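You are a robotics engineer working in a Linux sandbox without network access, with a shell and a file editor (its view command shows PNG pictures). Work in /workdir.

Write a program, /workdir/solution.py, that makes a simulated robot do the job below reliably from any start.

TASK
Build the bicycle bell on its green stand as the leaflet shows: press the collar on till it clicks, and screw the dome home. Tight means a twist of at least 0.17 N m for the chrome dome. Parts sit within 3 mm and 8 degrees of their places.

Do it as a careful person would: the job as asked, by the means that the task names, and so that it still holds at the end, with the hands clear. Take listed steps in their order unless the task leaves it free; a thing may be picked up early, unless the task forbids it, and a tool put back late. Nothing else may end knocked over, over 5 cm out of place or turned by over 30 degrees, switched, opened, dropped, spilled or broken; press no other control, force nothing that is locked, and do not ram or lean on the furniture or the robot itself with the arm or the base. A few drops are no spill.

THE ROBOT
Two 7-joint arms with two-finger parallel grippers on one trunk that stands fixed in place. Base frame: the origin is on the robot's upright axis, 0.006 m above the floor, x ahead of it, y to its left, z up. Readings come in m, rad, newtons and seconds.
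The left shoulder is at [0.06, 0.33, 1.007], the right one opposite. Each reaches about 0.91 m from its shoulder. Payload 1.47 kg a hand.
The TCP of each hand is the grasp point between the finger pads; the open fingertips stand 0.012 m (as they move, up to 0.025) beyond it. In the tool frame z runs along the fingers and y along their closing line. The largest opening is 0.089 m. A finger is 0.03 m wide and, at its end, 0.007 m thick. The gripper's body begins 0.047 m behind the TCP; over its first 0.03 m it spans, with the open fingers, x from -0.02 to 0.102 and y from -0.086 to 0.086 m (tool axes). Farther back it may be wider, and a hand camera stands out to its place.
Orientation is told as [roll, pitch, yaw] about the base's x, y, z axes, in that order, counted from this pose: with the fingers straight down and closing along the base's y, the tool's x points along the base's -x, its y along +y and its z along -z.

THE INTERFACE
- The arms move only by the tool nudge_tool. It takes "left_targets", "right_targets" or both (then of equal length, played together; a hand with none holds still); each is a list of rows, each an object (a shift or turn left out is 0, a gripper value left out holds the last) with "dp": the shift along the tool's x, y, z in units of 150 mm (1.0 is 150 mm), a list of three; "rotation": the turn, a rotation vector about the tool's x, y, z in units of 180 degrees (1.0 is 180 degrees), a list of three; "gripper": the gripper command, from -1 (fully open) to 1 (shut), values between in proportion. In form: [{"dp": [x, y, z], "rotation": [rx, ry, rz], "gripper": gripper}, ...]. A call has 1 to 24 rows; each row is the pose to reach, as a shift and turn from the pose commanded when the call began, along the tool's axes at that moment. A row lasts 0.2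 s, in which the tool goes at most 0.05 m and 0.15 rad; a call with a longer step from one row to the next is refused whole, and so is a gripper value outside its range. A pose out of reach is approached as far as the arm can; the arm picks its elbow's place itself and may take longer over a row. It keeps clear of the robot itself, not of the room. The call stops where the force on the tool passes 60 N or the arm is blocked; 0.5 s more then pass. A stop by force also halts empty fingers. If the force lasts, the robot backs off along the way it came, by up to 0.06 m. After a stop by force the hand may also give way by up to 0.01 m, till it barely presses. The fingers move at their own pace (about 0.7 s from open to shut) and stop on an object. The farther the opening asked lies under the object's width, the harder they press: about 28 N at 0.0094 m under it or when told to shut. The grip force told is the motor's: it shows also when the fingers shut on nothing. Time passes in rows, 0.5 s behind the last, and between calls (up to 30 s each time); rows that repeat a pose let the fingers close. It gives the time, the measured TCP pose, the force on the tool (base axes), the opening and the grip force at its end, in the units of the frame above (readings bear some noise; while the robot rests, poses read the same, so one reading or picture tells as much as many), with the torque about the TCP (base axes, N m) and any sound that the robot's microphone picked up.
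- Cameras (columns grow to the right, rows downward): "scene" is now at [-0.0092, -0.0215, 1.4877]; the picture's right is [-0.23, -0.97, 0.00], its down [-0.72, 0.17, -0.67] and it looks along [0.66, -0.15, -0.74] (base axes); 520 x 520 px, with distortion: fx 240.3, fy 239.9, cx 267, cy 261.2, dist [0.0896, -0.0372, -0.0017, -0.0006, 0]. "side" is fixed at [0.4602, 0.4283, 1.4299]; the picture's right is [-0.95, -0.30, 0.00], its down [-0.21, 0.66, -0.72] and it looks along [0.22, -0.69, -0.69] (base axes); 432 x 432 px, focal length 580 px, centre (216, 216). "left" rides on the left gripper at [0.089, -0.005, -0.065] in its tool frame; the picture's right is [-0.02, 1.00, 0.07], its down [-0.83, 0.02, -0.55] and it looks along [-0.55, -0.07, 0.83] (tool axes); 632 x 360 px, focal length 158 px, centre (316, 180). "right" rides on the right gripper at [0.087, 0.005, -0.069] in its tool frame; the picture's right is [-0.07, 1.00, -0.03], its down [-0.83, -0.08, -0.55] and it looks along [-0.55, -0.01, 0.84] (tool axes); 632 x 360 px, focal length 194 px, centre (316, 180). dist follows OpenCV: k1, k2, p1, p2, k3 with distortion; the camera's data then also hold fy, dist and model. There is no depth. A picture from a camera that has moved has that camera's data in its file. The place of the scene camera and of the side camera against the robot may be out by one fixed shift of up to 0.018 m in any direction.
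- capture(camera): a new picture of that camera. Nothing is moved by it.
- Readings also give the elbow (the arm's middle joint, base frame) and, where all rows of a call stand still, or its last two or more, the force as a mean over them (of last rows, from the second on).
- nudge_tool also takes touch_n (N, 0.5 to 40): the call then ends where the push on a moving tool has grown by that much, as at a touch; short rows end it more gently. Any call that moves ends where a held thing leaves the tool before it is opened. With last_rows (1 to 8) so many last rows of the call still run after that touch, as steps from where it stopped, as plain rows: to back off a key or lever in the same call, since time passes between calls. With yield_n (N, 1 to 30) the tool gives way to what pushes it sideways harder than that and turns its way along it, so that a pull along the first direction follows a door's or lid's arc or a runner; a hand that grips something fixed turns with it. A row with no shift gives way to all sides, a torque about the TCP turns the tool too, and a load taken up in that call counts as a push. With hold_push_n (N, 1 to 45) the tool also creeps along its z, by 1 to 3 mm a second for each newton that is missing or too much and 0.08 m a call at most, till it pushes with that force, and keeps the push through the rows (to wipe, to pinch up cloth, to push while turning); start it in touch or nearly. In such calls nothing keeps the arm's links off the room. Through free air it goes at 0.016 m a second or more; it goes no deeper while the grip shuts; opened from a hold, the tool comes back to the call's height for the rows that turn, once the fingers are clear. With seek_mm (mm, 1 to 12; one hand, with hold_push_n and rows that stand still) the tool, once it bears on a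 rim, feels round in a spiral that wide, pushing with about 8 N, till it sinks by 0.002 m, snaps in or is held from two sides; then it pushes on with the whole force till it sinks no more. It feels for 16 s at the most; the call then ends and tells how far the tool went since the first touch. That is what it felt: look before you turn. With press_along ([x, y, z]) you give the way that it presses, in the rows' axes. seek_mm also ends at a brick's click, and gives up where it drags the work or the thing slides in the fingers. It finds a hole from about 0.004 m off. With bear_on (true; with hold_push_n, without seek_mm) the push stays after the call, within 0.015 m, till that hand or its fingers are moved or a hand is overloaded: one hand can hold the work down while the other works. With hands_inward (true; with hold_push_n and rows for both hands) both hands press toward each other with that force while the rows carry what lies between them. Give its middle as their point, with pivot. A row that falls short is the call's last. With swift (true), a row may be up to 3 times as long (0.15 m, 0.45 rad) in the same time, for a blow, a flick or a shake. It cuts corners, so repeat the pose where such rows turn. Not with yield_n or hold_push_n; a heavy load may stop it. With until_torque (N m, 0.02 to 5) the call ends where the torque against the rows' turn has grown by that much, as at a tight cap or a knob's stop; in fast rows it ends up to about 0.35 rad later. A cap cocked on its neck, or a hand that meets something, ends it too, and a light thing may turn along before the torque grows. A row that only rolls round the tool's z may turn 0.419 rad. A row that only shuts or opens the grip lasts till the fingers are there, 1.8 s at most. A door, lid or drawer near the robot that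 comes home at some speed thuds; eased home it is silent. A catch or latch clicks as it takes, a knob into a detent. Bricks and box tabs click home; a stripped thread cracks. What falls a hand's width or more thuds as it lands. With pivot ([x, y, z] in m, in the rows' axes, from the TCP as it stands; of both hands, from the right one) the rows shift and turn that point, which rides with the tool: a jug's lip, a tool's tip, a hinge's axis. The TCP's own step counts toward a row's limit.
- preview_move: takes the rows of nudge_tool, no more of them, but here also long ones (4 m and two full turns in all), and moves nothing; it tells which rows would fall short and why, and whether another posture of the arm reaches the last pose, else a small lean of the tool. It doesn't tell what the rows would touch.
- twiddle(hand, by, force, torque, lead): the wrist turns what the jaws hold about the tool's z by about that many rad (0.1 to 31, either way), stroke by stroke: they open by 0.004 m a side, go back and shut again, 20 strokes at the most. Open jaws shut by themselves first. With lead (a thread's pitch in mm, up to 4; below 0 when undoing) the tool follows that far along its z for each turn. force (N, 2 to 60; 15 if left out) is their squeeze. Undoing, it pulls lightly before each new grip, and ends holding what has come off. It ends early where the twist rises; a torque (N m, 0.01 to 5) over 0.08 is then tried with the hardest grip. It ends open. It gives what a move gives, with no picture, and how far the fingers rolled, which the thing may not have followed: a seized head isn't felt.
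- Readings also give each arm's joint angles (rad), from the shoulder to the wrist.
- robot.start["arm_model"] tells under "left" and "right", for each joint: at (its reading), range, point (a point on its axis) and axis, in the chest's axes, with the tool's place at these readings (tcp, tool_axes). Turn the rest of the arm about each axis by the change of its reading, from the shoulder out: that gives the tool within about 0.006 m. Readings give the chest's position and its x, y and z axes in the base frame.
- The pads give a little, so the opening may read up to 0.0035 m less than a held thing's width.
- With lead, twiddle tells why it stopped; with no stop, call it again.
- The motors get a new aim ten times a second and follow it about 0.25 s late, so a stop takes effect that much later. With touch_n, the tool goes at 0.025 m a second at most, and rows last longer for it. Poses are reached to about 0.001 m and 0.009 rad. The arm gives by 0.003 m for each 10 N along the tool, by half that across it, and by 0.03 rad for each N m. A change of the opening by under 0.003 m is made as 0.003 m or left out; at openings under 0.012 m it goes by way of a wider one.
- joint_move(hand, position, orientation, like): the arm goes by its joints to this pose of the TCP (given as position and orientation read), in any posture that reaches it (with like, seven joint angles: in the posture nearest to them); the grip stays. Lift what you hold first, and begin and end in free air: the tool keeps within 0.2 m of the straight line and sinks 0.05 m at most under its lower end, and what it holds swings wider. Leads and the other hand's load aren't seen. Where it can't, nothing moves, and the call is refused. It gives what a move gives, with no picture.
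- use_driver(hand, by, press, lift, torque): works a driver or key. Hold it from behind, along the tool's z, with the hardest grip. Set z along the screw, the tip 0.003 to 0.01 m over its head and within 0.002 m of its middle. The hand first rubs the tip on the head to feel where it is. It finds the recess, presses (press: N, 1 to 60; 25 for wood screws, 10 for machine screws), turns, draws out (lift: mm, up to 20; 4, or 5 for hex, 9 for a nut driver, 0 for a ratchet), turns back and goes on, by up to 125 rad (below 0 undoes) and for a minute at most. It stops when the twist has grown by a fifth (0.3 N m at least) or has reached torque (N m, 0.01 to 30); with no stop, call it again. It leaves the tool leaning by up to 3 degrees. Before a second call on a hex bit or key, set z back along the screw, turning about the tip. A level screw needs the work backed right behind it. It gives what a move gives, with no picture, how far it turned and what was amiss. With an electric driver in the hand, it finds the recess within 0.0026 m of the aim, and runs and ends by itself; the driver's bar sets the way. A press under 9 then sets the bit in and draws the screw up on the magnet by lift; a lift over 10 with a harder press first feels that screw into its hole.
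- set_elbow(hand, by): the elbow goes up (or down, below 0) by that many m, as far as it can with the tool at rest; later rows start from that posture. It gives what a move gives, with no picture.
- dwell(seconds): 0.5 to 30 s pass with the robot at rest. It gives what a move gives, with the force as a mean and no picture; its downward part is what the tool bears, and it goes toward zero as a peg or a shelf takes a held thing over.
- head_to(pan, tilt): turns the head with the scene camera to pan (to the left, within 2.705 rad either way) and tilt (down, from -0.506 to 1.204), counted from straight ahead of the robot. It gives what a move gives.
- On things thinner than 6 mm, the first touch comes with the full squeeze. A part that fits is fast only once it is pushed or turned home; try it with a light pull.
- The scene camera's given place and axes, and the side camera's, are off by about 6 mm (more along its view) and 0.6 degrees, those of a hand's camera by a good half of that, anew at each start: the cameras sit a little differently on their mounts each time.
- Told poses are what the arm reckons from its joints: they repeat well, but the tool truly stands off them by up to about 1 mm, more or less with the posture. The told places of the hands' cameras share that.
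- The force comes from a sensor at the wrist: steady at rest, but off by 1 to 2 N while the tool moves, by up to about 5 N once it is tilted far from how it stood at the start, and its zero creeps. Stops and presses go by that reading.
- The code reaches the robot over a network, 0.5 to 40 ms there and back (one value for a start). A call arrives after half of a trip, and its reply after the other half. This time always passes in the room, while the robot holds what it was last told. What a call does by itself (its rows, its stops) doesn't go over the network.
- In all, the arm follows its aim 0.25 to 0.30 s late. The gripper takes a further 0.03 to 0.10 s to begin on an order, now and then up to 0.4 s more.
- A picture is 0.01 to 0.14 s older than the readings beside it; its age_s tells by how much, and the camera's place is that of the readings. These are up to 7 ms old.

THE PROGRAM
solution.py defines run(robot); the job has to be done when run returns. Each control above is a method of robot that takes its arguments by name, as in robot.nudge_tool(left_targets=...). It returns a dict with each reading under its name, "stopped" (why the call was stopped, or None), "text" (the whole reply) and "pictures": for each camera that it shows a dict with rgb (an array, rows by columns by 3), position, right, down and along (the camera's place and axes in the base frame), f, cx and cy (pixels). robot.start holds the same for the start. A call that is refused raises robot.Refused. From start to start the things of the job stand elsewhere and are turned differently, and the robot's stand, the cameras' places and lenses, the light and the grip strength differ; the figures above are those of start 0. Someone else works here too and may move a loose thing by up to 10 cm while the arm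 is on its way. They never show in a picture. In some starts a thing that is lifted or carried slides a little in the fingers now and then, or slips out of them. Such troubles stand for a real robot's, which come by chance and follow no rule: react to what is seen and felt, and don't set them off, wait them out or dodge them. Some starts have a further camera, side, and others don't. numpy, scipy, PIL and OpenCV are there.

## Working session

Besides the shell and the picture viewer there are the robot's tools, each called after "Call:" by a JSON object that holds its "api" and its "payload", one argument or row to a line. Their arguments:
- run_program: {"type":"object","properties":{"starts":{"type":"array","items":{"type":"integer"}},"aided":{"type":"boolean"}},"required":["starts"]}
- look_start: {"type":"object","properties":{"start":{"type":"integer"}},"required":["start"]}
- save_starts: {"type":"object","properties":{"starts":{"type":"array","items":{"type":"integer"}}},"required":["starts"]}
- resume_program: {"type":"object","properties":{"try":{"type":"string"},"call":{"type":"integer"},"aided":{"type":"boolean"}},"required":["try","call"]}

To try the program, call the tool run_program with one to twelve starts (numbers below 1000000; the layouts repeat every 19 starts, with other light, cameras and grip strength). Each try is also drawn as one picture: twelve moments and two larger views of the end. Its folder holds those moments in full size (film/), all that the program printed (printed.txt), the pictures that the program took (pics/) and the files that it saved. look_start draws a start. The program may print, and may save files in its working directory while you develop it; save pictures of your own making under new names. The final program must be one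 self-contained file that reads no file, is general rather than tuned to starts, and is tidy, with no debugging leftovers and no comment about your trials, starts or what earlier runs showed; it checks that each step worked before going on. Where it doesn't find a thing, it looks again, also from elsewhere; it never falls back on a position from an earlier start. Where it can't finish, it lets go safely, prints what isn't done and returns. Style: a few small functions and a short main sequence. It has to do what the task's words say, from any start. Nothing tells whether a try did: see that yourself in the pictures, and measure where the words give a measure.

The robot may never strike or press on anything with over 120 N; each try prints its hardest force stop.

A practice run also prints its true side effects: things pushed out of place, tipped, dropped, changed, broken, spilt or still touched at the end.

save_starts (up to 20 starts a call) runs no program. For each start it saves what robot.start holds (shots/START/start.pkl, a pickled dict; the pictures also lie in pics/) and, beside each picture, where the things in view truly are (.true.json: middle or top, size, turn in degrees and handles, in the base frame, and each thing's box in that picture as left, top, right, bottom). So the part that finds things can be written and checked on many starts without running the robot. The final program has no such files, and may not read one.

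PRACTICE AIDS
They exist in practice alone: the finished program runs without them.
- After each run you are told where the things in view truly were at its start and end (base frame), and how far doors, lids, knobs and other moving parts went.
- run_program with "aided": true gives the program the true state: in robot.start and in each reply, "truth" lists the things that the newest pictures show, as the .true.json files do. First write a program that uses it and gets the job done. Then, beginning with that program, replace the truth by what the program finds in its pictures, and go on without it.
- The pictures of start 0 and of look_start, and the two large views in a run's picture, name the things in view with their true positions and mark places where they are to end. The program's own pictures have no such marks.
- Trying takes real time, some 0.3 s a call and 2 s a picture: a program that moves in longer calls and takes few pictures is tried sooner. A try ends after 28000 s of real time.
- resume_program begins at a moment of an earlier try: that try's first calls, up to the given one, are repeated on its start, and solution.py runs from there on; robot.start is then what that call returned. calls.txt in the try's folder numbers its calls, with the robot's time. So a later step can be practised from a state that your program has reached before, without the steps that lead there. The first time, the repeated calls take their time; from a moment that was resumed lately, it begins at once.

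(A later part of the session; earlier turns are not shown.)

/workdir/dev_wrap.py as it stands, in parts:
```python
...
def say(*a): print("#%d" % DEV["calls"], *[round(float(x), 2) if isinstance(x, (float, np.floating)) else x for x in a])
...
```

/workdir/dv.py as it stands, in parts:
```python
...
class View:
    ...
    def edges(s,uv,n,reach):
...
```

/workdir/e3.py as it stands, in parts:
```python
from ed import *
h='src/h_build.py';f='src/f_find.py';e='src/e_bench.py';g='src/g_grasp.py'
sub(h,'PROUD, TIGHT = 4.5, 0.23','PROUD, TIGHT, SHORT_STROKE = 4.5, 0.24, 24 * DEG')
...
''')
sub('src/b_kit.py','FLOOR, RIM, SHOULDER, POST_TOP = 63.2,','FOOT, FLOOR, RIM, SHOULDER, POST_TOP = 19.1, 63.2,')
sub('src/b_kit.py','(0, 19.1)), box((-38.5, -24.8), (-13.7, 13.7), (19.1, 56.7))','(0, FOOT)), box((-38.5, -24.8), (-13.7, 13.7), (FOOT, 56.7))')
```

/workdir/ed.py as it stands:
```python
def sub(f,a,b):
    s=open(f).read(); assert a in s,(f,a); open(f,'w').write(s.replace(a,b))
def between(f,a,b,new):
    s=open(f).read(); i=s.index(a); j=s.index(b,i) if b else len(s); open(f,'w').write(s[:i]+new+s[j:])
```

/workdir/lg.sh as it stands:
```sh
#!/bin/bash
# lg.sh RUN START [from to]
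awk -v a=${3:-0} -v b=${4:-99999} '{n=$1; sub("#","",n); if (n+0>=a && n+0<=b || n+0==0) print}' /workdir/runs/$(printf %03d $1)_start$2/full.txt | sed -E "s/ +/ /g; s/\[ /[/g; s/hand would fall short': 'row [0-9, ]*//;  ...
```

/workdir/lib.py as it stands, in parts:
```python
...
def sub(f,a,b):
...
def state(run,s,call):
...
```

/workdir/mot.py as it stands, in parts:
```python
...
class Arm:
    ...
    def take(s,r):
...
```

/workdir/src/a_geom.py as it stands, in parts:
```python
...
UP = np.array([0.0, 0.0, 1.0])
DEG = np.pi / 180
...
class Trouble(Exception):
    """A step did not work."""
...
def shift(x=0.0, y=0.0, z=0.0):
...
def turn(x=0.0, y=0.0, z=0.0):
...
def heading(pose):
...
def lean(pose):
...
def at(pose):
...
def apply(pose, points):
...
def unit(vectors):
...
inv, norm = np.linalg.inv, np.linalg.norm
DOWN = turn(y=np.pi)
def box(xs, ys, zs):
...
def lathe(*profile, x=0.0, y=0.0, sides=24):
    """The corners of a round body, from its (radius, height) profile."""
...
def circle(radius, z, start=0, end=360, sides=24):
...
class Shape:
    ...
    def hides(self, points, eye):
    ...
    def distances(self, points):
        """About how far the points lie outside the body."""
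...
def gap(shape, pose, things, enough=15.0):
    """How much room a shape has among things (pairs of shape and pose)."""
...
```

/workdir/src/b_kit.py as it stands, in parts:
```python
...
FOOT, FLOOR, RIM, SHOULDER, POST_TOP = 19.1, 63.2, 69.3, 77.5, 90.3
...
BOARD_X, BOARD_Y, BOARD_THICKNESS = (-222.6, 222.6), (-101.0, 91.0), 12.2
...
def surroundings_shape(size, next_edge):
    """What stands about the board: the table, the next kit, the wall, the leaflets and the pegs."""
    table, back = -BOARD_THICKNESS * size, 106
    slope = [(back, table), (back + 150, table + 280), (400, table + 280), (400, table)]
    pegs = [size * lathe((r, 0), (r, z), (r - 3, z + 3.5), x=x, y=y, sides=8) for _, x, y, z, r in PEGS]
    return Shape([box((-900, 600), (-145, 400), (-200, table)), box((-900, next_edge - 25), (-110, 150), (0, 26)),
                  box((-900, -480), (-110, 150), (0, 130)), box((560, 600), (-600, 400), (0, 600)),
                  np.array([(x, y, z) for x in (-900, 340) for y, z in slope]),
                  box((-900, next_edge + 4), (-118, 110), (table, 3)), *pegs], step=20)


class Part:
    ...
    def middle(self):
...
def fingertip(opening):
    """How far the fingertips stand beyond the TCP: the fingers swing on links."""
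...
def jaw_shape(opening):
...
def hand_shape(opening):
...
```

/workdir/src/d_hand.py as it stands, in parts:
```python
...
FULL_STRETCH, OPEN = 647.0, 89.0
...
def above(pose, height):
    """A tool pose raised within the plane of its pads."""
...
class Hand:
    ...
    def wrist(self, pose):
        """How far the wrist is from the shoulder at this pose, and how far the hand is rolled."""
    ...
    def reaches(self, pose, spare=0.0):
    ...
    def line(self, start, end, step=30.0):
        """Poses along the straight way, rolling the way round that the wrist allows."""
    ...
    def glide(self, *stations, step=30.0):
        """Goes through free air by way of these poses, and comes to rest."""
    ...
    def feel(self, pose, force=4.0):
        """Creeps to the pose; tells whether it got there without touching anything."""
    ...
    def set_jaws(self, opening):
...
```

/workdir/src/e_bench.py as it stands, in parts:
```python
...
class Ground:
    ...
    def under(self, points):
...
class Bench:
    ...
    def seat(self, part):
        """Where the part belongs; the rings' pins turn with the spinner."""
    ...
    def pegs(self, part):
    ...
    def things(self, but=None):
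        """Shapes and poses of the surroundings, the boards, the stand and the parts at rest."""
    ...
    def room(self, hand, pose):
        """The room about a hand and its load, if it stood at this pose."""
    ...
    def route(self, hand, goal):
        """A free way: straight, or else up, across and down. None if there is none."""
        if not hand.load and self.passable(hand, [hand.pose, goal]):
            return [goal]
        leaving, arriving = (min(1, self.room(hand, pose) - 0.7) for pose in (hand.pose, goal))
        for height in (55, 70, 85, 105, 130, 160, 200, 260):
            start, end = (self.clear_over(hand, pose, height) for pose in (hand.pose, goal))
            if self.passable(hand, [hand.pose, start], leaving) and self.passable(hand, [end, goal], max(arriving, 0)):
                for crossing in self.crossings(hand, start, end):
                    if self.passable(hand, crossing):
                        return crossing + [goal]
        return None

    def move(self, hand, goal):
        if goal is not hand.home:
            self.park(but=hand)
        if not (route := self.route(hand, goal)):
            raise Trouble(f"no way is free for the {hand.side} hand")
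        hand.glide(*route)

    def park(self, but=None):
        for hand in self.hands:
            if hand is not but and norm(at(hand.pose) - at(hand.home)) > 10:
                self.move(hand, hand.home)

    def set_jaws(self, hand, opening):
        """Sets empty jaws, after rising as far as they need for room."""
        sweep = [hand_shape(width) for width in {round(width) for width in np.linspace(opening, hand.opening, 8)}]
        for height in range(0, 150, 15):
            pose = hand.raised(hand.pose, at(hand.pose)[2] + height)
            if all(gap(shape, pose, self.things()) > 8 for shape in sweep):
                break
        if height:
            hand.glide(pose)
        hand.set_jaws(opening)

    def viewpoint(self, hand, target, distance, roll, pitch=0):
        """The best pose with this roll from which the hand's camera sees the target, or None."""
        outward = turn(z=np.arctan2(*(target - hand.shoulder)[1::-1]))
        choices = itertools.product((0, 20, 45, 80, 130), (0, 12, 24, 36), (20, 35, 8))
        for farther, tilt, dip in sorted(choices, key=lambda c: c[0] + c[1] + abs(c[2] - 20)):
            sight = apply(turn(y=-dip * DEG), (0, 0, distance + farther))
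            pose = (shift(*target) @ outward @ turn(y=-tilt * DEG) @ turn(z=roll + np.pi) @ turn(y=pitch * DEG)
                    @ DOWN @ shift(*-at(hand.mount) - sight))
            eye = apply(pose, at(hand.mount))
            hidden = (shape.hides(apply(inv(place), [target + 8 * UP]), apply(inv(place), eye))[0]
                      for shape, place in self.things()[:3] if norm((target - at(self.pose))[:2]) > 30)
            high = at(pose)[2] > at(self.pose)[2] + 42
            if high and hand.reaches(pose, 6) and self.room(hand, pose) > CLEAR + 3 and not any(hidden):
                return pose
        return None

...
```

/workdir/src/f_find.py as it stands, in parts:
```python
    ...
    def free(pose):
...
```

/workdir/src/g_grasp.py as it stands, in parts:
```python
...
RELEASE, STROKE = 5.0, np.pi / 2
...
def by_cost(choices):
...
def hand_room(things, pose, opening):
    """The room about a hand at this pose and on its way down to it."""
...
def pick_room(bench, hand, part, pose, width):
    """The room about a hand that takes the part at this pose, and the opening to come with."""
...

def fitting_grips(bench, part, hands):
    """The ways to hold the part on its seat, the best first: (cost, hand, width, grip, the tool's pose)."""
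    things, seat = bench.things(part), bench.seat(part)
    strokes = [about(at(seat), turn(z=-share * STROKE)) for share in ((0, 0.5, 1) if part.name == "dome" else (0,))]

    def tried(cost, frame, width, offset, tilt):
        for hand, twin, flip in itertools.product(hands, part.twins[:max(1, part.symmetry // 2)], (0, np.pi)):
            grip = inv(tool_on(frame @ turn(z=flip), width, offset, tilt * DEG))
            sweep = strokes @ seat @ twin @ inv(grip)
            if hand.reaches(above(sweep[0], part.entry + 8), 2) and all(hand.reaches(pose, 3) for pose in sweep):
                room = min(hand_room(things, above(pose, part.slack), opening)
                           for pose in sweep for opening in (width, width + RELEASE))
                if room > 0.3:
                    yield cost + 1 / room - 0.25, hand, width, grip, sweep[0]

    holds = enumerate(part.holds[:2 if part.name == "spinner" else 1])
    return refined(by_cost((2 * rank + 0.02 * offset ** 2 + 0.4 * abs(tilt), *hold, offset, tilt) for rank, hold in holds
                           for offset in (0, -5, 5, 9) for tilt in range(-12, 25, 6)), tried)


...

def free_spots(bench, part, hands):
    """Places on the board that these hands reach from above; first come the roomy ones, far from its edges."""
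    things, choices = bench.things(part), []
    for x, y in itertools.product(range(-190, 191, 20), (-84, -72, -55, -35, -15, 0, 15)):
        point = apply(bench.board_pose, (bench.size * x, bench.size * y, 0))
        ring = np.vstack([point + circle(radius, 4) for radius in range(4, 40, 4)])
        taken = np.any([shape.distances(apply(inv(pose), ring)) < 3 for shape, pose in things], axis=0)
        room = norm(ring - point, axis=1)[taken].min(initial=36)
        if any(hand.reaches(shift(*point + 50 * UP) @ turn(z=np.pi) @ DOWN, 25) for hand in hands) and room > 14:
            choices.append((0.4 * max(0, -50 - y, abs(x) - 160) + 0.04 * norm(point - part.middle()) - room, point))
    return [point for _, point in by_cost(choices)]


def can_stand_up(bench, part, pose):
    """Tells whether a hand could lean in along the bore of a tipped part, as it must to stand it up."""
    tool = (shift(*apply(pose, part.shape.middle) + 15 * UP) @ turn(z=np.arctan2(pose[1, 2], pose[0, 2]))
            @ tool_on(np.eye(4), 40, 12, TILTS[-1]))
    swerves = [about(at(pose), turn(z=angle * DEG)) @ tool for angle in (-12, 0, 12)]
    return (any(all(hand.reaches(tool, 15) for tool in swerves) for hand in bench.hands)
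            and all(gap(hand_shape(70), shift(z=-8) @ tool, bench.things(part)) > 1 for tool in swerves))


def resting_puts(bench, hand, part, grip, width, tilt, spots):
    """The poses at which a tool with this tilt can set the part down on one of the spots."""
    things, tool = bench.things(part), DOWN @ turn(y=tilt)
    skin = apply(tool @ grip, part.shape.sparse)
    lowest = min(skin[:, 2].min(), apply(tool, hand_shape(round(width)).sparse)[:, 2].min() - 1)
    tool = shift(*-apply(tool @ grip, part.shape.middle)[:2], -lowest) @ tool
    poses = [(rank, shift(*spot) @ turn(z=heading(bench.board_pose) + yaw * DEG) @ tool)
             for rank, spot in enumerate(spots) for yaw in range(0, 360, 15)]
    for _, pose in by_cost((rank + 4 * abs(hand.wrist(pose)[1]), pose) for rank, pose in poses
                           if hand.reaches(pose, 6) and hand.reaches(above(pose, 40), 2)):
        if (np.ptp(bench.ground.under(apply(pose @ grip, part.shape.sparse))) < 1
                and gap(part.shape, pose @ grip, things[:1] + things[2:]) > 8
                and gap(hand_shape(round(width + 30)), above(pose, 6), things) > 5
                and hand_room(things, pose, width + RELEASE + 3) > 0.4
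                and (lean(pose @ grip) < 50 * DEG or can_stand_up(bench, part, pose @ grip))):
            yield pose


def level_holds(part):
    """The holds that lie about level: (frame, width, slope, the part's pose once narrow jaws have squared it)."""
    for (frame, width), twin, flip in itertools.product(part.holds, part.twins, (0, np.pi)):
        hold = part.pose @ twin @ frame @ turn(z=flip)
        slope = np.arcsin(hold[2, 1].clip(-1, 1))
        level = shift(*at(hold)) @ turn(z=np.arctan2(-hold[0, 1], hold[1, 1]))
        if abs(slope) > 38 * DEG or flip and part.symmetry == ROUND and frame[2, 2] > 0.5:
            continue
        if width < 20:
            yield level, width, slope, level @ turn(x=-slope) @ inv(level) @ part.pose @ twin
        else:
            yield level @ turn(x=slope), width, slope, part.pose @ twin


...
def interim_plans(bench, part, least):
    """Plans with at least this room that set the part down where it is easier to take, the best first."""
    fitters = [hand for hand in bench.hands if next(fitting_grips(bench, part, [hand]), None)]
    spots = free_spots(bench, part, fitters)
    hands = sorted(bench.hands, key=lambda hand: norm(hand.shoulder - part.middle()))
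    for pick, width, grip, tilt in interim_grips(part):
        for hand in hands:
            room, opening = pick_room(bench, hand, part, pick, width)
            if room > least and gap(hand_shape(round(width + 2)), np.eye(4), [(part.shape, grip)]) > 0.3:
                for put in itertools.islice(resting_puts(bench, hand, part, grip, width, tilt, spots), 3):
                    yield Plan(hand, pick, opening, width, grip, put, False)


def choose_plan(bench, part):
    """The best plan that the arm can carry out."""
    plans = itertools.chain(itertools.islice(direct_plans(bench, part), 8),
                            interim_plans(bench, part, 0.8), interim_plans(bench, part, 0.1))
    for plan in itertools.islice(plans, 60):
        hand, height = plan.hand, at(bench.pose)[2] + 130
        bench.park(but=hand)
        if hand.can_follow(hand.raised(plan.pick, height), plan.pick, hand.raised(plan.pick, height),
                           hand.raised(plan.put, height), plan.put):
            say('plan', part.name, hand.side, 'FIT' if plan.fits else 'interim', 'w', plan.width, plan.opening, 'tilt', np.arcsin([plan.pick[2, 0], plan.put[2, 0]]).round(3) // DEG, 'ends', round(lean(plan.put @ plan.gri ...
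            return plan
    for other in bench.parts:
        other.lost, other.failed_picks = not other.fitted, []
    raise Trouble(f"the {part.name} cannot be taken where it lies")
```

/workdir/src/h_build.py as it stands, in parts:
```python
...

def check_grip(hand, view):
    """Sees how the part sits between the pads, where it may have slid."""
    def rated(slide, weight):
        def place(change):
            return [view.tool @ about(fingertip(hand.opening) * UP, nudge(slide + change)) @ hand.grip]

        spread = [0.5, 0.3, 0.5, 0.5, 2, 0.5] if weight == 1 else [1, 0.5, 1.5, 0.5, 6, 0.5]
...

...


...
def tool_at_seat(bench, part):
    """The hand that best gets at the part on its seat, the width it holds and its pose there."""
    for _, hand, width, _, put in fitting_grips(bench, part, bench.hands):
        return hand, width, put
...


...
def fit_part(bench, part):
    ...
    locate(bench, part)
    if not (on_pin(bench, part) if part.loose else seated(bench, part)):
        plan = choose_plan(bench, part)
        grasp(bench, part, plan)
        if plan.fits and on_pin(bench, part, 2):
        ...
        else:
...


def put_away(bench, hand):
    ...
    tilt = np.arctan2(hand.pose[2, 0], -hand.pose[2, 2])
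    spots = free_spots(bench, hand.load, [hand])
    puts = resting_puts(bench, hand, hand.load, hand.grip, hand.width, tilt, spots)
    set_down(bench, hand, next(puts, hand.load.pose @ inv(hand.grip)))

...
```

View /workdir/v/a.png

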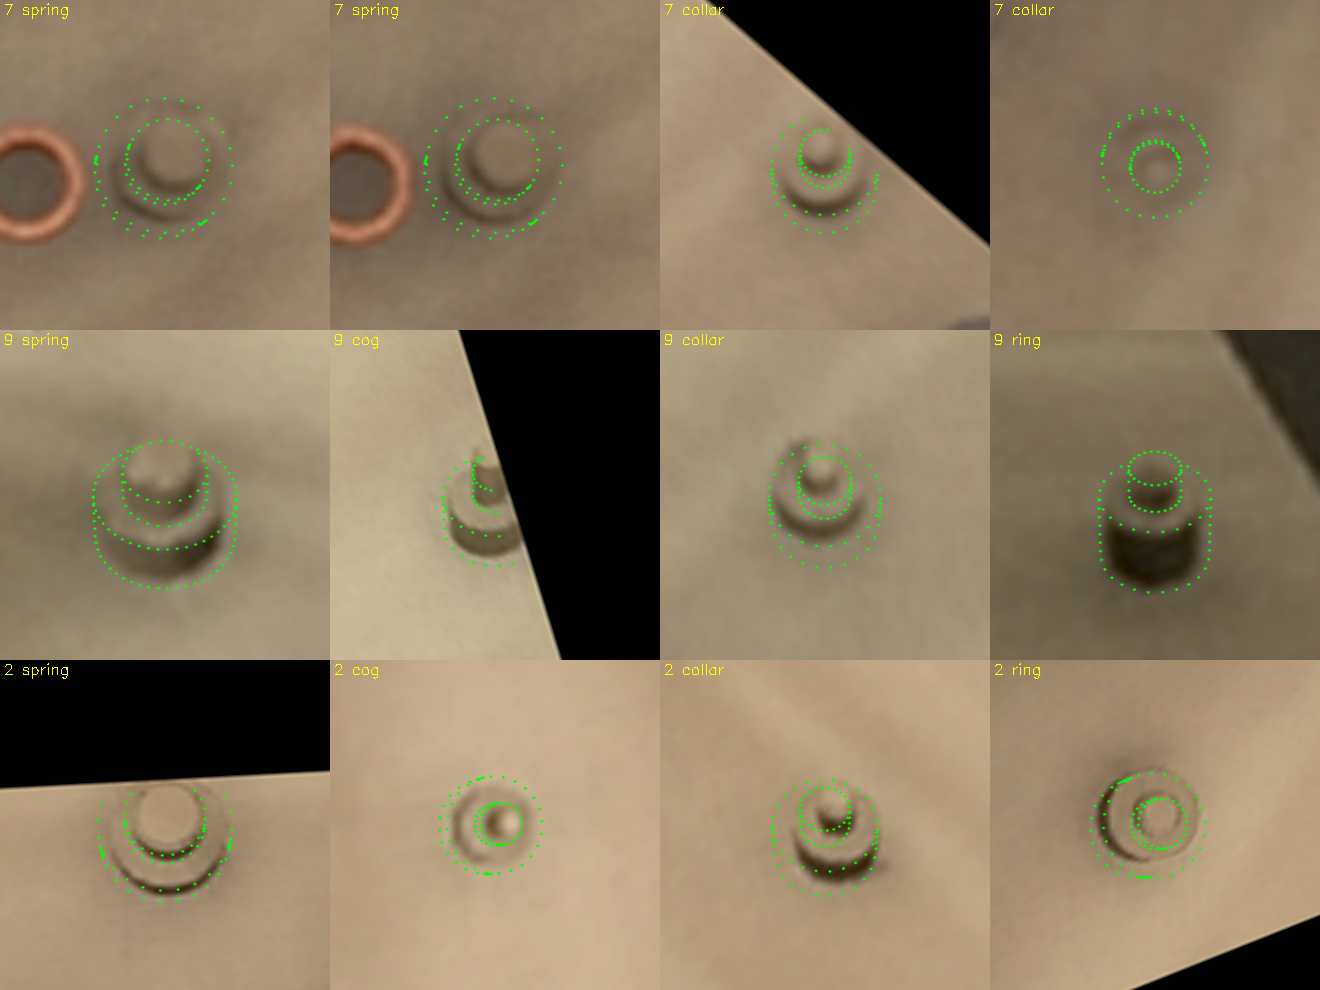

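```bash
cd /workdir && python3 - <<'EOF'
from ed import *
f='src/b_kit.py'
between(f,'PEGS = ','\n\n# Mean','''PEGS = [("spring", -86, 35.7, 6.0, 6.0), ("cog", -86, -40.5, 5.0, 4.2), ("collar", 86, 30, 5.8, 4.6),
        ("ring", 86, -46, 8.2, 4.7), ("ring", 136, -46, 8.2, 4.7), (None, -159, -51, 6, 3.5), (None, -154, 30, 6, 3)]''')
sub(f,"    pegs = [size * lathe((r, 0), (r, z), (r - 3, z + 3.5), x=x, y=y, sides=8) for _, x, y, z, r in PEGS]\n",
"""    pegs = [size * lathe((radius, 0), (radius, top), x=x, y=y, sides=10)
            for _, x, y, z, r in PEGS for radius, top in ((r, z), (r - 2.4, z + 3.5))]
""")
EOF
cat > t23.py <<'EOF'
# Monte-Carlo planner coverage: t23.py START CALL N seed
import os;os.environ['OMP_NUM_THREADS']=os.environ['OPENBLAS_NUM_THREADS']='1'
from lib import *
import sys,lib
lib.say=lambda *a:None
s,N,seed=map(int,sys.argv[1:4]);rng=np.random.default_rng(seed)
b,V=state(22,s,85);first=[p.pose for p in b.parts]
def drop(p,i):
    while True:
        ref=b.pegs(p)[0] if b.pegs(p) else first[i]
        a=rng.uniform(0,6.28);d=rng.uniform(8,100);xy=at(ref)+d*np.array([np.cos(a),np.sin(a),0])
        tip=p.name in('spring','collar') and rng.random()<.3
        T=shift(*xy)@turn(z=rng.uniform(0,6.28))@turn(x=np.pi/2*tip)
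        if apply(inv(b.board_pose),xy)[1]>85*b.size or apply(inv(b.board_pose),xy)[1]<-125: continue
        sk=apply(T,p.shape.sparse);g=b.ground.under(sk)
        if np.ptp(g)>1 or g.max()>at(b.pose)[2]+3: continue
        T=shift(z=np.max(g-sk[:,2]))@T
        if gap(p.shape,shift(z=1)@T,b.things(p))>.5: return T
for n in range(N):
    i=rng.choice([0,1,1,2,3,4,6,6,7])
    for k,p in enumerate(b.parts): p.fitted=False;p.lost=False;p.failed_picks=[]
    for k,p in enumerate(b.parts): p.pose=b.seat(p) if k<i else first[k];p.fitted=k<i
    p=b.parts[i];p.pose=drop(p,i);out=f'{p.name} {apply(inv(b.pose),p.middle()).round()} lean {lean(p.pose)/DEG:.0f}:';t=time.time()
    for k in range(5):
        try: pl=choose_plan(b,p)
        except Trouble: out+=' NONE';break
        if pl.fits: out+=' FIT';break
        p.pose=pl.put@pl.grip
        if lean(p.pose)<27*DEG: p.pose=shift(*at(p.pose)[:2],at(b.pose)[2])@turn(z=heading(p.pose))
        out+=f' {pl.hand.side[0]}{apply(inv(b.pose),p.middle())[:2].round()}/{lean(p.pose)/DEG:.0f}'
    else: out+=' LOOP'
    print(out,round(time.time()-t),flush=True)
EOF
(timeout 560 python3 t23.py 7 70 1 > /tmp/mc7.txt &  timeout 560 python3 t23.py 4 70 2 > /tmp/mc4.txt; wait); for s in 7 4; do wc -l /tmp/mc$s.txt; grep -v ': FIT' /tmp/mc$s.txt; done
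```

```text
70 /tmp/mc7.txt
spring [-142.  -17.    4.] lean 0: r[120.  -0.]/0 FIT 11
collar [105.  37.   6.] lean 90: r[121.  13.]/0 FIT 2
collar [147.  48.   6.] lean 90: r[139.  14.]/30 FIT 12
spring [-92.  22.   5.] lean 90: r[120.  14.]/90 r[121.  13.]/0 FIT 6
lever [-116.   61.   10.] lean 0: r[120.  14.]/0 FIT 1
lever [-142.   61.   10.] lean 0: r[120.  14.]/0 r[120.  14.]/0 r[120.  14.]/0 r[120.  14.]/0 r[120.  14.]/0 LOOP 5
lever [-168.   38.   10.] lean 0: r[120.  14.]/0 FIT 1
lever [-137.   54.   10.] lean 0: r[120.  14.]/0 FIT 1
spinner [-182.   51.   10.] lean 0: r[-120.  -13.]/0 FIT 2
spring [-89.  58.   5.] lean 90: r[120.  14.]/42 r[120.  14.]/0 FIT 9
53 /tmp/mc4.txt
collar [115.  27.   6.] lean 90: r[-117.    0.]/48 l[-117.    0.]/0 FIT 14
collar [71. 16.  4.] lean 0: l[-117.    0.]/0 FIT 17
collar [154.  80.   4.] lean 0: r[ 53. -76.]/0 FIT 14
spring [-74.  32.   6.] lean 90: l[-138.  -16.]/90 l[-139.  -16.]/0 FIT 4
dome [201.  24.  12.] lean 0: r[201. -59.]/0 r[201. -59.]/0 r[201. -59.]/0 r[201. -59.]/0 r[201. -59.]/0 LOOP 85
spring [-91.  62.   6.] lean 90: l[-117.    0.]/36 l[-138.    0.]/0 FIT 8
collar [51. 61.  4.] lean 0: r[-138.    0.]/0 FIT 15
collar [95. 15.  6.] lean 90: r[ 53. -76.]/90 l[-118.   -0.]/0 FIT 5
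dome [270. -59.  -1.] lean 0: r[201. -59.]/0 r[201. -59.]/0 r[201. -59.]/0 r[201. -59.]/0 r[201. -59.]/0 LOOP 85
spinner [-18. -80.  11.] lean 0: r[-11. -76.]/0 FIT 3
dome [198.  10.  12.] lean 0: r[201. -59.]/0 r[201. -59.]/0 r[201. -59.]/0 r[201. -59.]/0 r[201. -59.]/0 LOOP 87
collar [49. 57.  6.] lean 90: NONE 10
ring [ -6. -47.   2.] lean 0: NONE 18
lever [-257.   70.   -2.] lean 0: l[-159.  -16.]/0 FIT 3
spring [-152.   89.    6.] lean 90: l[-137.   -1.]/0 FIT 2
spring [-136.   43.    6.] lean 90: l[-138.    0.]/36 FIT 7
spring [ 5. 49.  4.] lean 0: NONE 11
spring [-142.   78.    6.] lean 90: l[-137.   -1.]/0 FIT 2
spring [-60. -24.   6.] lean 90: l[-117.    0.]/36 FIT 7
spring [-88.  16.   6.] lean 90: l[-117.    0.]/36 l[-138.    0.]/0 FIT 9
```

```bash
cd /workdir && cat sl.py; python3 sl.py 22 | cut -c1-200; python3 sl.py 20 | cut -c1-200; for s in 1 2 3 4 5 9 10; do echo $s; grep -h Trouble runs/022_start$s/full.txt | sort | uniq -c; done
```

```text
# sl.py RUN : in-hand true offsets (tool axes) at each look while holding
from lib import *
import sys
for s in starts(sys.argv[1]):
    try: b,V=views(sys.argv[1],s)
    except Exception: continue
    txt=open(f'runs/{int(sys.argv[1]):03d}_start{s}/full.txt').read().splitlines()
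    lost=[(int(l.split()[0][1:]),l.split('row')[1].split()[0],'thud' in l) for l in txt if 'left the tool' in l and '#' in l]
    ev=[(c,f'LOST row {r} {"thud" if t else ""}') for c,r,t in lost];last=None
    for v in V:
        i=v.r['load']
        if i is None or not v.r['truth']: last=None;continue
        p=b.parts[i];m=apply(v.tool@v.r['grip'],p.shape.middle)
        T=[t for t in v.r['truth'] if t['name']==NAMES[p.name]]
        if not T: continue
        t=min(T,key=lambda t:norm(1000*np.array(t['centre'])-m));d=apply(inv(v.tool),1000*np.array(t['centre']))
        if last is None: last=d;ev.append((v.r['call'],f'\n  {p.name}@{v.r["call"]}'))
        else: ev.append((v.r['call'],f"{(d-last).round(0).astype(int)}t{t['tilt']}" if norm(d-last)>1.5 else '.'))
    print('start',s,' '.join(e for c,e in sorted(ev)))
start 1 
  lever@234 
  spring@281 
  cog@327 
  spinner@372 
  ring@420 
  ring@463 
  collar@508 
  dome@578
start 2 
  lever@110 
  spring@156 
  cog@201 
  spinner@245 
  ring@293 
  ring@337 
  collar@381 
  dome@454
start 3 
  lever@110 
  spring@156 
  cog@245 
  spinner@355 
  ring@403 
  ring@450 
  collar@527 
  dome@640
start 4 
  lever@107 
  spring@154 LOST row 6  
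  cog@250 
  spinner@337 
  ring@389 
  ring@472 
  collar@515
start 5 
  lever@110 
  spring@158 
  cog@202 
  spinner@248 
  ring@298 
  ring@341 
  collar@395 
  dome@463
start 7 
  lever@107
start 9 
  lever@106 
  spring@202 
  cog@247 
  spinner@292 
  ring@343 
  ring@386 
  collar@430 
  dome@504
start 10 
  lever@109 
  spring@154 
  cog@199 
  spinner@243 
  ring@293 
  ring@336 
  collar@380 
  dome@452
start 0 
  lever@106 . . . 
  spring@163 . . . 
  cog@219 . . . 
  spinner@275 . . . 
  ring@331 . . . 
  ring@381 . . . 
  collar@431 . . . 
  dome@513 . . .
start 2 
start 3 
  lever@103 . LOST row 13 thud 
  lever@155 . . . 
  spring@207 . . . 
  cog@262 . . . 
  spinner@315 . . 
  spinner@357 . . 
  spinner@399 . .
start 4 
  lever@135 . [0 2 0]t0 [ 1  2 -1]t0 
  spring@191 . . . 
  cog@245 . LOST row 4  
  cog@301 . . . 
  spinner@355 . . 
  spinner@395 . [-1  1 -3]t0 [ 0  1 -3]t0 
  ring@449 . LOST row 12  
  ring@540 LOST row 8  
  ring@594 . . . 
  ring@649 . . . 
  collar@701 . LOST row 19 thud
start 7 
  lever@102 . . 
  lever@139 . . . 
  spring@193 . LOST row 8 thud LOST row 24  
  spring@389 [ 0  0 30]t0 [-28 -62  15]t0 
  spring@454 [ 0  0 30]t0
start 8 
  lever@135 . . . 
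  spring@190 . . . 
  cog@245 . . . 
  spinner@298 . LOST row 4  
  spinner@352 . . . 
  ring@410 . . . 
  ring@462 . . . 
  collar@516 . LOST row 7 thud 
  collar@568 . . . 
  collar@765 . .
start 9 
start 10 
  lever@105 . . . 
  spring@160 . . . 
  cog@212 . LOST row 16 
1
      3 Trouble: the jaws did not close on the lever as they should
      2 Trouble: the stand is not where it was
2
3
4
      1 Trouble: the cog slipped out of the fingers
5
9
      1 Trouble: the spring is no longer where it was
10
```

```bash
cd /workdir && W=200 ./lg.sh 22 1 80 260 | grep -v "nudge_tool\|search\|Trouble: the stand" | head -50
```

```text
#81 stand 0.52 1 [0.34 -0.09] -0.15
#81 edge -282.0 [-0.16 -0.66 -0. ] 0.1
#91 confirm lever 0.6 [-54.9 -97.4 4.4] lean 88 | true d [-2.2 0.8 -1.5] tilt 90
#92 plan lever left interim w 2.09 7.09 tilt [-25. 59.] ends 4 at [-124. -21. 1.] yaw 30 grip [-13. 31. 32.] room 1.01
#96 hover 0.56 True [0.47 0.74 -0. ]
#102 closed 3.5 2.09 [-1.47 -0.08 -0.6 ] [-3.2 0.2 3.6]
Trouble: the jaws did not close on the lever as they should
#121 confirm lever 0.62 [-54.2 -96.5 4.8] lean 90 | true d [-2.2 0.6 -0.4] tilt 90
#122 plan lever left interim w 2.09 7.09 tilt [-12. 59.] ends 18 at [-126. -22. 2.] yaw 30 grip [-18. 31. 28.] room 1.09
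#127 hover 0.55 True [0.34 -0.5 -0. ]
#133 closed 3.5 2.09 [-0.52 -0.11 -2.97] [-2.1 0.3 4.5]
Trouble: the jaws did not close on the lever as they should
#152 confirm lever 0.62 [-53.3 -96.5 4.8] lean 91 | true d [-1.3 0.6 -0.3] tilt 90
#153 plan lever left interim w 2.09 11.09 tilt [-31. 48.] ends 13 at [-121. -19. 2.] yaw 75 grip [-6. 31. 32.] room 0.97
#158 hover 0.59 True [0.13 -0.58 -0. ]
#164 closed 3.5 2.09 [-1.29 0.2 -0.69] [-1.1 -0.2 4. ]
Trouble: the jaws did not close on the lever as they should
#183 confirm lever 0.59 [-52.9 -95.1 5.2] lean 89 | true d [-1.5 1. -0.9] tilt 90
#184 plan lever left interim w 2.09 11.09 tilt [41. -31.] ends 17 at [-131. -20. 2.] yaw 165 grip [3. -31. 35.] room 0.94
#190 hover 0.66 True [-0.29 -0.49 0. ]
#196 closed 3.3 2.09 [1.09 -0.79 -2.02] [-0.6 -0.1 3. ]
#197 lifted 2.9 [1.2 1.1 2.1]
#203 set down 2.09 [0.9 -1. 0.5]
#215 confirm lever 0.71 [-135.6 -17.9 -0.1] lean 0 | true d [2.3 -2.4 1.5] tilt 0
#216 plan lever left FIT w 2.09 16.09 tilt [0. 0.] ends 0 at [-2. -18. 61.] yaw 126 grip [0. 31. 31.] room 4
#221 hover 0.65 True [0.07 -0.31 -0. ]
#227 closed 2.4 2.09 [-0.71 -0.02 -0.34] [0.6 -0.6 0. ]
#228 lifted 2.4 [0.4 -0.4 -0.6]
#234 stand 0.54 1 [0.14 -0.18] -0.08
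#234 in hand [0.57 0.21 0.14 0.44 0.44 0.42] [0.83 -0.29 0.99]
#234 held [-2.6 -16.2 75.3] lean 1 | true d [-1.2 1.4 0.1] tilt 0
#239 lowered [-0.06 0.16 0.79] [-1.1 2.5 2.6]
#252 stand 0.64 1 [-0.39 -0.2 ] 0.2
#252 review lever [0.63 0.57 0.52 0.23 0.13] [0.26 -0.13 -0.79] -0.01 [-1.2 -17.3 60.6] lean 0 | true d [-1.1 1.7 1.7] tilt 0
The bell is built.
```

```bash
cd /workdir && python3 - <<'EOF'
from ed import *
f='src/g_grasp.py'
between(f,'def resting_puts','def level_holds','''def can_fit(bench, part, pose, grips):
    """Tells whether one of these grips could take the part, once it has settled upright from this pose."""
    pose = shift(*at(pose)[:2], bench.ground.under(at(pose))) @ turn(z=heading(pose))
    return any(pick_room(bench, hand, part, pick, width)[0] > 0.8 and hand.reaches(pick, 12)
               for _, hand, width, grip, _ in grips for pick in pose @ part.twins[:part.symmetry] @ inv(grip))


def resting_places(bench, part):
    """The free spots for the part, and the best grips for fitting it from there."""
    grips = list(itertools.islice(fitting_grips(bench, part), 8))
    return free_spots(bench, part, {grip[1] for grip in grips}), grips


def resting_puts(bench, hand, part, grip, width, tilt, spots, grips):
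    """The poses at which a tool with this tilt can set the part down on one of the spots, fit to be taken again."""
    things, tool = bench.things(part), DOWN @ turn(y=tilt)
    skin = apply(tool @ grip, part.shape.sparse)
    lowest = min(skin[:, 2].min(), apply(tool, hand_shape(round(width)).sparse)[:, 2].min() - 1)
    tool = shift(*-apply(tool @ grip, part.shape.middle)[:2], -lowest) @ tool
    poses = [(rank, shift(*spot) @ turn(z=heading(bench.board_pose) + yaw * DEG) @ tool)
             for rank, spot in enumerate(spots) for yaw in range(0, 360, 15)]
    for _, pose in by_cost((rank + 4 * abs(hand.wrist(pose)[1]), pose) for rank, pose in poses
                           if hand.reaches(pose, 6) and hand.reaches(above(pose, 40), 2)):
        rest = pose @ grip
        if (np.ptp(bench.ground.under(apply(rest, part.shape.sparse))) < 1
                and gap(part.shape, rest, things[:1] + things[2:]) > 8
                and gap(hand_shape(round(width + 30)), above(pose, 6), things) > 5
                and hand_room(things, pose, width + RELEASE + 3) > 0.4
                and (can_fit(bench, part, rest, grips) if lean(rest) < 50 * DEG else can_stand_up(bench, part, rest))):
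            yield pose


''')
sub(f,"def fitting_grips(bench, part, hands):","def fitting_grips(bench, part):")
sub(f,"itertools.product(hands, part.twins[","itertools.product(bench.hands, part.twins[")
sub(f,"fitting_grips(bench, part, bench.hands)","fitting_grips(bench, part)")
sub(f,"""    fitters = [hand for hand in bench.hands if next(fitting_grips(bench, part, [hand]), None)]
    spots = free_spots(bench, part, fitters)
""","    places = resting_places(bench, part)\n")
sub(f,"grip, width, tilt, spots), 3)","grip, width, tilt, *places), 3)")
f='src/h_build.py'
sub(f,"fitting_grips(bench, part, bench.hands)","fitting_grips(bench, part)")
sub(f,"""    spots = free_spots(bench, hand.load, [hand])
    puts = resting_puts(bench, hand, hand.load, hand.grip, hand.width, tilt, spots)
""","    puts = resting_puts(bench, hand, hand.load, hand.grip, hand.width, tilt, *resting_places(bench, hand.load))\n")
f='t23.py'
sub(f,"for n in range(N):\n    i=rng.choice([0,1,1,2,3,4,6,6,7])","""mode=sys.argv[4] if len(sys.argv)>4 else ''
def drop2(p,i):
    while True:
        a=rng.uniform(0,6.28);k=b.size
        x,y={'bell':rng.uniform(9,24)*np.array([np.cos(a),np.sin(a)]),'stand':(rng.uniform(-70,70),rng.uniform(-60,60)),'gap':(rng.uniform(b.next_edge,-222*k),rng.uniform(-100,80)),'edge':(rng.uniform(-200,200),rng.uniform(-125,-100)*k)}[rng.choice(mode.split(','))]
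        tip=p.name in('spring','collar') and rng.random()<.4
        T=b.pose@shift(x,y)@turn(z=rng.uniform(0,6.28))@turn(x=np.pi/2*tip if p.name!='cog' else rng.choice([0,40,180])*DEG)@shift(*-p.shape.middle)
        sk=apply(T,p.shape.sparse);z=rng.choice([-BOARD_THICKNESS,0,FOOT,FLOOR,FLOOR+2] if mode!='bell' else [FLOOR,FLOOR+2])*k
        T=shift(z=at(b.pose)[2]+z-sk[:,2].min())@T
        if gap(p.shape,shift(z=1)@T,b.things(p))>.3 and min(s.distances(apply(inv(q),[[*apply(T,p.shape.middle)[:2],at(b.pose)[2]+z-.5]]))[0] for s,q in b.things(p))<0: return T
if mode: drop=drop2
for n in range(N):
    i=rng.choice([0,1,1,2,3,4,6,6,7] if not mode else [1,2,4,6] if mode=='bell' else [0,1,2,3,4,6])""")
EOF
(timeout 560 python3 t23.py 5 30 1 bell > /tmp/mc7.txt &  timeout 560 python3 t23.py 5 40 2 stand,stand,gap,edge > /tmp/mc4.txt; wait); for s in 7 4; do wc -l /tmp/mc$s.txt; sort /tmp/mc$s.txt; done
```

```text
20 /tmp/mc7.txt
cog [ 8. 12. 69.] lean 180: NONE 15
cog [-12.   8.  71.] lean 40: r[112. -16.]/0 FIT 11
cog [-14.  -3.  69.] lean 180: NONE 16
cog [-17.   1.  69.] lean 180: NONE 18
cog [-19.   4.  71.] lean 40: r[112. -16.]/0 FIT 12
collar [-18. -10.  68.] lean 0: NONE 60
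collar [-3. 16. 68.] lean 0: r[-111.   -0.]/0 FIT 56
collar [-4. 12. 70.] lean 90: NONE 33
ring [ 1. 21. 66.] lean 0: NONE 35
ring [-11.  12.  66.] lean 0: NONE 30
ring [-16.   8.  66.] lean 0: NONE 33
ring [-3. 18. 66.] lean 0: NONE 32
ring [-8. 18. 66.] lean 0: NONE 31
spring [ -9. -11.  68.] lean 0: NONE 29
spring [ 6.  7. 68.] lean 0: NONE 26
spring [-10.  -8.  70.] lean 90: NONE 45
spring [-15.   1.  68.] lean 0: FIT 9
spring [-15.   8.  68.] lean 0: r[-131.   -0.]/0 FIT 19
spring [-15. -14.  68.] lean 0: NONE 33
spring [-9. 12. 70.] lean 90: r[111. -16.]/42 FIT 5
40 /tmp/mc4.txt
cog [-132. -122.   -7.] lean 0: FIT 2
cog [-21. -23.  24.] lean 180: NONE 6
cog [-70.  -4.   7.] lean 40: r[-111.   -0.]/0 FIT 11
cog [26. -4. 24.] lean 180: NONE 6
cog [41. 33. 24.] lean 180: r[172. -36.]/90 r[151.  -1.]/0 FIT 9
collar [ -63. -126.   -8.] lean 0: FIT 3
collar [ 61. -45.   4.] lean 0: FIT 5
collar [-23.  54.   6.] lean 90: r[152.  -0.]/90 r[153.  -1.]/0 FIT 7
collar [-57.  12.   4.] lean 0: FIT 8
collar [28. 55.  4.] lean 0: FIT 18
lever [  11. -126.   -2.] lean 0: FIT 0
lever [ -25. -102.   11.] lean 0: FIT 0
lever [ 32. -54.  11.] lean 0: FIT 0
lever [ 68. -40.  11.] lean 0: r[132.  -0.]/0 FIT 2
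lever [-170. -123.   -2.] lean 0: FIT 0
lever [-247.   35.   -2.] lean 0: r[-131.   -0.]/0 FIT 2
lever [-51.  54.  11.] lean 0: r[-131.   -0.]/0 FIT 2
lever [-55.  17.  11.] lean 0: FIT 0
ring [  -2. -123.  -10.] lean 0: FIT 7
ring [ 185. -114.  -10.] lean 0: FIT 3
ring [ 65. -57.   2.] lean 0: FIT 9
ring [-234.   10.  -10.] lean 0: l[-131.   -0.]/0 FIT 23
ring [-234.   55.  -10.] lean 0: NONE 14
ring [-236.   42.  -10.] lean 0: r[-131.   -0.]/0 FIT 23
ring [-247.  -98.  -10.] lean 0: FIT 3
ring [38. 58.  2.] lean 0: FIT 5
ring [43. 54.  2.] lean 0: FIT 6
spinner [  28. -111.   -2.] lean 0: r[132.  -0.]/0 FIT 7
spinner [ 128. -121.   -2.] lean 0: FIT 0
spinner [ 142. -116.   -2.] lean 0: NONE 11
spinner [-230.   43.   -2.] lean 0: NONE 4
spinner [-233.   24.   -2.] lean 0: NONE 5
spinner [55. 52. 11.] lean 0: FIT 1
spring [ 40. -51.   6.] lean 90: r[133.  -1.]/0 FIT 3
spring [-12.  48.   4.] lean 0: FIT 9
spring [-232.   76.   -8.] lean 0: NONE 12
spring [-246.  -53.   -8.] lean 0: FIT 8
spring [-246.  -81.   -8.] lean 0: FIT 5
spring [-66.  51.   4.] lean 0: FIT 3
spring [16.  3. 23.] lean 0: NONE 11
```

```bash
cd /workdir && python3 - <<'EOF'
from ed import *
f='src/g_grasp.py'
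between(f,'def free_spots','def can_stand_up','''def spot_room(bench, part, point):
    """How far a place is from anything that rises over it."""
    ring = np.vstack([point + circle(radius, 4) for radius in range(2, 37, 3)])
    taken = [shape.distances(apply(inv(pose), ring)) < 3 for shape, pose in bench.things(part)]
    return norm(ring - point, axis=1)[np.any([bench.ground.under(ring) > ring[:, 2], *taken], axis=0)].min(initial=36)


def stretch_to(hands, point):
    """How far the nearest of these arms stretches to get at a place from above."""
    return min(hand.wrist(shift(*point + 50 * UP) @ DOWN)[0] for hand in hands)


def free_spots(bench, part, hands):
    """Places on the board that these hands reach from above; first come the roomy ones, far from its edges."""
    choices = []
    for x, y in itertools.product(range(-190, 191, 20), (-84, -72, -55, -35, -15, 0, 15)):
        point = apply(bench.board_pose, (bench.size * x, bench.size * y, 0))
        if stretch_to(hands, point) < FULL_STRETCH - 25 and (room := spot_room(bench, part, point)) > 14:
            choices.append((0.4 * max(0, -50 - y, abs(x) - 160) + 0.04 * norm(point - part.middle()) - room, point))
    return [point for _, point in by_cost(choices)]


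''')
sub(f,"{grip[1] for grip in grips}), grips","{grip[1] for grip in grips} or bench.hands), grips")
sub(f,'''    """The best plan that the arm can carry out."""''','''    """The best plan that the arm can carry out, or None."""''')
between(f,'    for other in bench.parts:\n        other.lost, other.failed',None,'''    return None


def push_ways(bench, part):
    """The level shifts along which the part can slide, first those that end where it is easiest to take."""
    bottom, choices = apply(part.pose, part.shape.sparse)[:, 2].min(), []
    for direction in circle(1, 0)[1:] @ bench.pose[:3, :3].T:
        for length in range(4, 70, 4):
            if gap(part.shape, shift(*length * direction + UP) @ part.pose, bench.things(part)) < -0.5:
                break
            end = np.append(part.middle()[:2], bottom) + length * direction
            brink = max(0, abs(apply(inv(bench.board_pose), end)[1]) - 70)
            strain = max(0, stretch_to(bench.hands, end) - FULL_STRETCH + 25)
            if length % 12 == 8 and brink < 55:
                choices.append((0.05 * length + 0.3 * (brink + strain) - spot_room(bench, part, end), length * direction))
    return [way for _, way in by_cost(choices)]


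def push_starts(part, way):
    """The poses from which shut fingers meet the part squarely, if they go this way; the most upright first."""
    shape, middle, ahead = hand_shape(0), part.middle(), unit(way)
    heights, aside = apply(part.pose, part.shape.sparse)[:, 2], np.cross(UP, ahead)
    for roll, pitch, face in sorted(box(range(-60, 61, 20), (-30, -15, 0, 15, 30), range(0, 360, 90)),
                                    key=lambda angles: norm(angles[:2])):
        tool = turn(z=np.arctan2(way[1], way[0])) @ turn(y=pitch * DEG) @ turn(x=roll * DEG) @ turn(z=face * DEG) @ DOWN
        corners = apply(tool, box((-15, 15), (-7, 7), (fingertip(0),)))
        lowest = corners[corners[:, 2] < corners[:, 2].min() + 0.1].mean(0)
        for height in heights.min() + 1.2, heights.max() - 5:
            pose = shift(*np.append(middle[:2], max(height, heights.min() + 1.2)) - lowest) @ tool
            while gap(shape, pose, [(part.shape, part.pose)]) < 2:
                pose = shift(*-3 * ahead) @ pose
            yield pose


def choose_push(bench, part):
    """A hand, and the start and the end of a stroke with which it pushes the part out of a tight place."""
    for way in push_ways(bench, part)[:40]:
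        for start, hand in itertools.product(push_starts(part, way), bench.hands):
            end = shift(*way + 3 * unit(way)) @ start
            stations = [start @ shift(z=-60), start, end, end @ shift(z=-60)]
            poses = (pose for leg in itertools.pairwise(stations) for pose in hand.line(*leg, 6)[::-1])
            if (all(hand.reaches(pose, 4) for pose in stations)
                    and all(gap(hand_shape(0), pose, bench.things(part)) > 0.6 for pose in poses)):
                return hand, start, end
    for other in bench.parts:
        other.lost, other.failed_picks = not other.fitted, []
    raise Trouble(f"the {part.name} cannot be taken where it lies")
''')
sub(f,"    heights, aside = apply(part.pose, part.shape.sparse)[:, 2], np.cross(UP, ahead)\n","    heights = apply(part.pose, part.shape.sparse)[:, 2]\n")
f='src/h_build.py'
sub(f,'''def check_grip(''','''def push_clear(bench, part):
    """Pushes a part that no grip gets at to a place with more room."""
    hand, start, end = choose_push(bench, part)
    say('push', part.name, hand.side, at(inv(bench.pose) @ end) - at(inv(bench.pose) @ start), lean(start @ DOWN) / DEG)  #dev
    bench.set_jaws(hand, 0)
    bench.move(hand, start @ shift(z=-60))
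    hand.glide(start @ shift(z=-20))
    if all(hand.feel(start @ shift(z=-back)) for back in (12, 6, 3, 0)):
        hand.feel(end)
        part.pose, part.failed_picks = shift(*at(hand.pose) - at(start) - 3 * unit(at(end) - at(start))) @ part.pose, []
    hand.glide(hand.pose @ shift(z=-60), step=6)


def check_grip(''')
sub(f,'''        plan = choose_plan(bench, part)
''','''        if not (plan := choose_plan(bench, part)):
            return push_clear(bench, part)
''')
f='t23.py'
sub(f,"""        try: pl=choose_plan(b,p)
        except Trouble: out+=' NONE';break
""","""        pl=choose_plan(b,p)
        if not pl:
            try: h,A,B=choose_push(b,p)
            except Trouble: out+=' NONE';break
            w=at(B)-at(A);p.pose=shift(*w-3*unit(w))@p.pose;sk=apply(p.pose,p.shape.sparse);p.pose=shift(z=min(0,np.max(b.ground.under(sk)-sk[:,2])))@p.pose
            out+=f' push{apply(inv(b.pose),p.middle()).round()}<{lean(A@DOWN)/DEG:.0f}';continue
""")
EOF
(timeout 570 python3 t23.py 5 30 1 bell > /tmp/mc7.txt &  timeout 570 python3 t23.py 5 40 2 stand,stand,gap,edge > /tmp/mc4.txt; wait); for s in 7 4; do wc -l /tmp/mc$s.txt; sort /tmp/mc$s.txt | grep "push\|NONE\|LOOP"; done
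```

```text
9 /tmp/mc7.txt
cog [-14.  -3.  69.] lean 180: push[-14.   5.  69.]<25 r[132.  15.]/102 r[132.  14.]/0 FIT 32
cog [-17.   1.  69.] lean 180: push[-15.  -7.  69.]<25 push[-15.   1.  69.]<42 r[-131.  -16.]/180 r[-131.  -36.]/102 r[-131.  -17.]/0 LOOP 56
ring [ 1. 21. 66.] lean 0: NONE 68
ring [-11.  12.  66.] lean 0: NONE 62
ring [-16.   8.  66.] lean 0: NONE 69
spring [ 6.  7. 68.] lean 0: NONE 39
spring [-15. -14.  68.] lean 0: push[-17.  -7.  68.]<15 r[-131.  -16.]/0 FIT 68
40 /tmp/mc4.txt
cog [-21. -23.  24.] lean 180: push[-75. -38.   5.]<60 l[-131.  -73.]/102 l[-132.  -16.]/0 FIT 18
cog [26. -4. 24.] lean 180: NONE 51
ring [-234.   55.  -10.] lean 0: push[-232.   47.  -10.]<36 NONE 64
spinner [ 142. -116.   -2.] lean 0: push[ 138. -123.   -2.]<0 FIT 13
spinner [-230.   43.   -2.] lean 0: push[-242.    1.   -2.]<15 FIT 7
spinner [-233.   24.   -2.] lean 0: push[-238.    5.   -2.]<15 l[-131.  -16.]/0 FIT 9
spring [-232.   76.   -8.] lean 0: push[-230.   84.   -8.]<25 NONE 54
spring [16.  3. 23.] lean 0: NONE 45
```

```bash
cd /workdir && python3 - <<'EOF'
from ed import *
f='src/g_grasp.py'
between(f,'def push_starts','def choose_push','''def push_starts(part, way):
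    """The poses from which shut fingers meet the part squarely, if they go this way; the most upright first."""
    frame = shift(*part.middle()) @ turn(z=np.arctan2(way[1], way[0]))
    skin = apply(inv(frame) @ part.pose, part.shape.sparse)
    heights = {skin[:, 2].min() + 1.2, max(skin[:, 2].min() + 1.2, skin[:, 2].max() - 7)}
    for roll, pitch, face in sorted(box(range(-72, 73, 18), range(-30, 31, 15), range(0, 360, 90)) * DEG,
                                    key=lambda angles: norm(angles[:2])):
        slant = turn(y=pitch) @ turn(x=roll)
        corners = apply(turn(z=face) @ DOWN, box((-15, 15), (-7, 7), (fingertip(0),)))
        edge = apply(slant, corners[corners[:, 0] > 0])
        lowest = edge[edge[:, 2] < edge[:, 2].min() + 0.1].mean(0)
        for height, aside in itertools.product(sorted(heights), (0, -5, 5, -10, 10)):
            back = np.min(skin[:, 0] - (skin[:, 2] - height).clip(0) * np.tan(pitch)) - 3
            pose = shift(*(back, aside, height) - lowest) @ slant @ turn(z=face) @ DOWN
            *contacts, behind = apply(inv(pose), [(0, -1, height + 2), (0, 1, height + 2), (-900, 0, height + 2)])
            if jaw_shape(0).hides(np.array(contacts), behind).all():
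                yield frame @ pose


''')
sub(f,"poses = (pose for leg in itertools.pairwise(stations) for pose in hand.line(*leg, 6)[::-1])",
 "poses = itertools.chain([start, end], *(hand.line(*leg, 6) for leg in itertools.pairwise(stations)))")
between(f,"            poses = itertools.chain([start, end]","    for other in bench.parts:\n        other.lost","""            if (all(hand.reaches(pose, 4) for pose in stations) and free(start, end)
                    and all(free(*hand.line(*leg, 6)) for leg in itertools.pairwise(stations))):
                return hand, start, end
""")
sub(f,'''    for way in push_ways(bench, part)[:40]:''','''    def free(*poses):
        return all(gap(hand_shape(0), pose, bench.things(part), 1) > 0.6 for pose in poses)

    for way in push_ways(bench, part)[:40]:''')
EOF
(timeout 570 python3 t23.py 4 40 3 stand,stand,gap,edge > /tmp/mc7.txt &  timeout 570 python3 t23.py 5 40 2 stand,stand,gap,edge > /tmp/mc4.txt; wait); for s in 7 4; do wc -l /tmp/mc$s.txt; sort /tmp/mc$s.txt | grep "push\|NONE\|LOOP"; done
```

```text
40 /tmp/mc7.txt
cog [-10.  18.  26.] lean 0: NONE 67
cog [41. 53.  5.] lean 0: NONE 70
collar [40. 60.  4.] lean 0: NONE 46
ring [33.  9. 22.] lean 0: NONE 42
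spinner [24. 50. 11.] lean 0: push[-19.  61.  11.]<35 l[-117.    0.]/0 FIT 23
40 /tmp/mc4.txt
cog [-21. -23.  24.] lean 180: NONE 77
cog [26. -4. 24.] lean 180: NONE 80
ring [-234.   55.  -10.] lean 0: push[-234.   -1.  -10.]<30 push[-234.   -9.  -10.]<15 push[-234.   -1.  -10.]<0 push[-234.   -9.  -10.]<15 push[-234.   -1.  -10.]<0 LOOP 127
spinner [ 142. -116.   -2.] lean 0: push[ 138. -123.   -2.]<0 FIT 11
spinner [-230.   43.   -2.] lean 0: push[-242.    1.   -2.]<15 FIT 7
spinner [-233.   24.   -2.] lean 0: push[-238.    5.   -2.]<15 l[-131.  -16.]/0 FIT 9
spring [-232.   76.   -8.] lean 0: push[-232.    8.   -8.]<15 l[-131.  -16.]/0 FIT 21
spring [16.  3. 23.] lean 0: NONE 47
```

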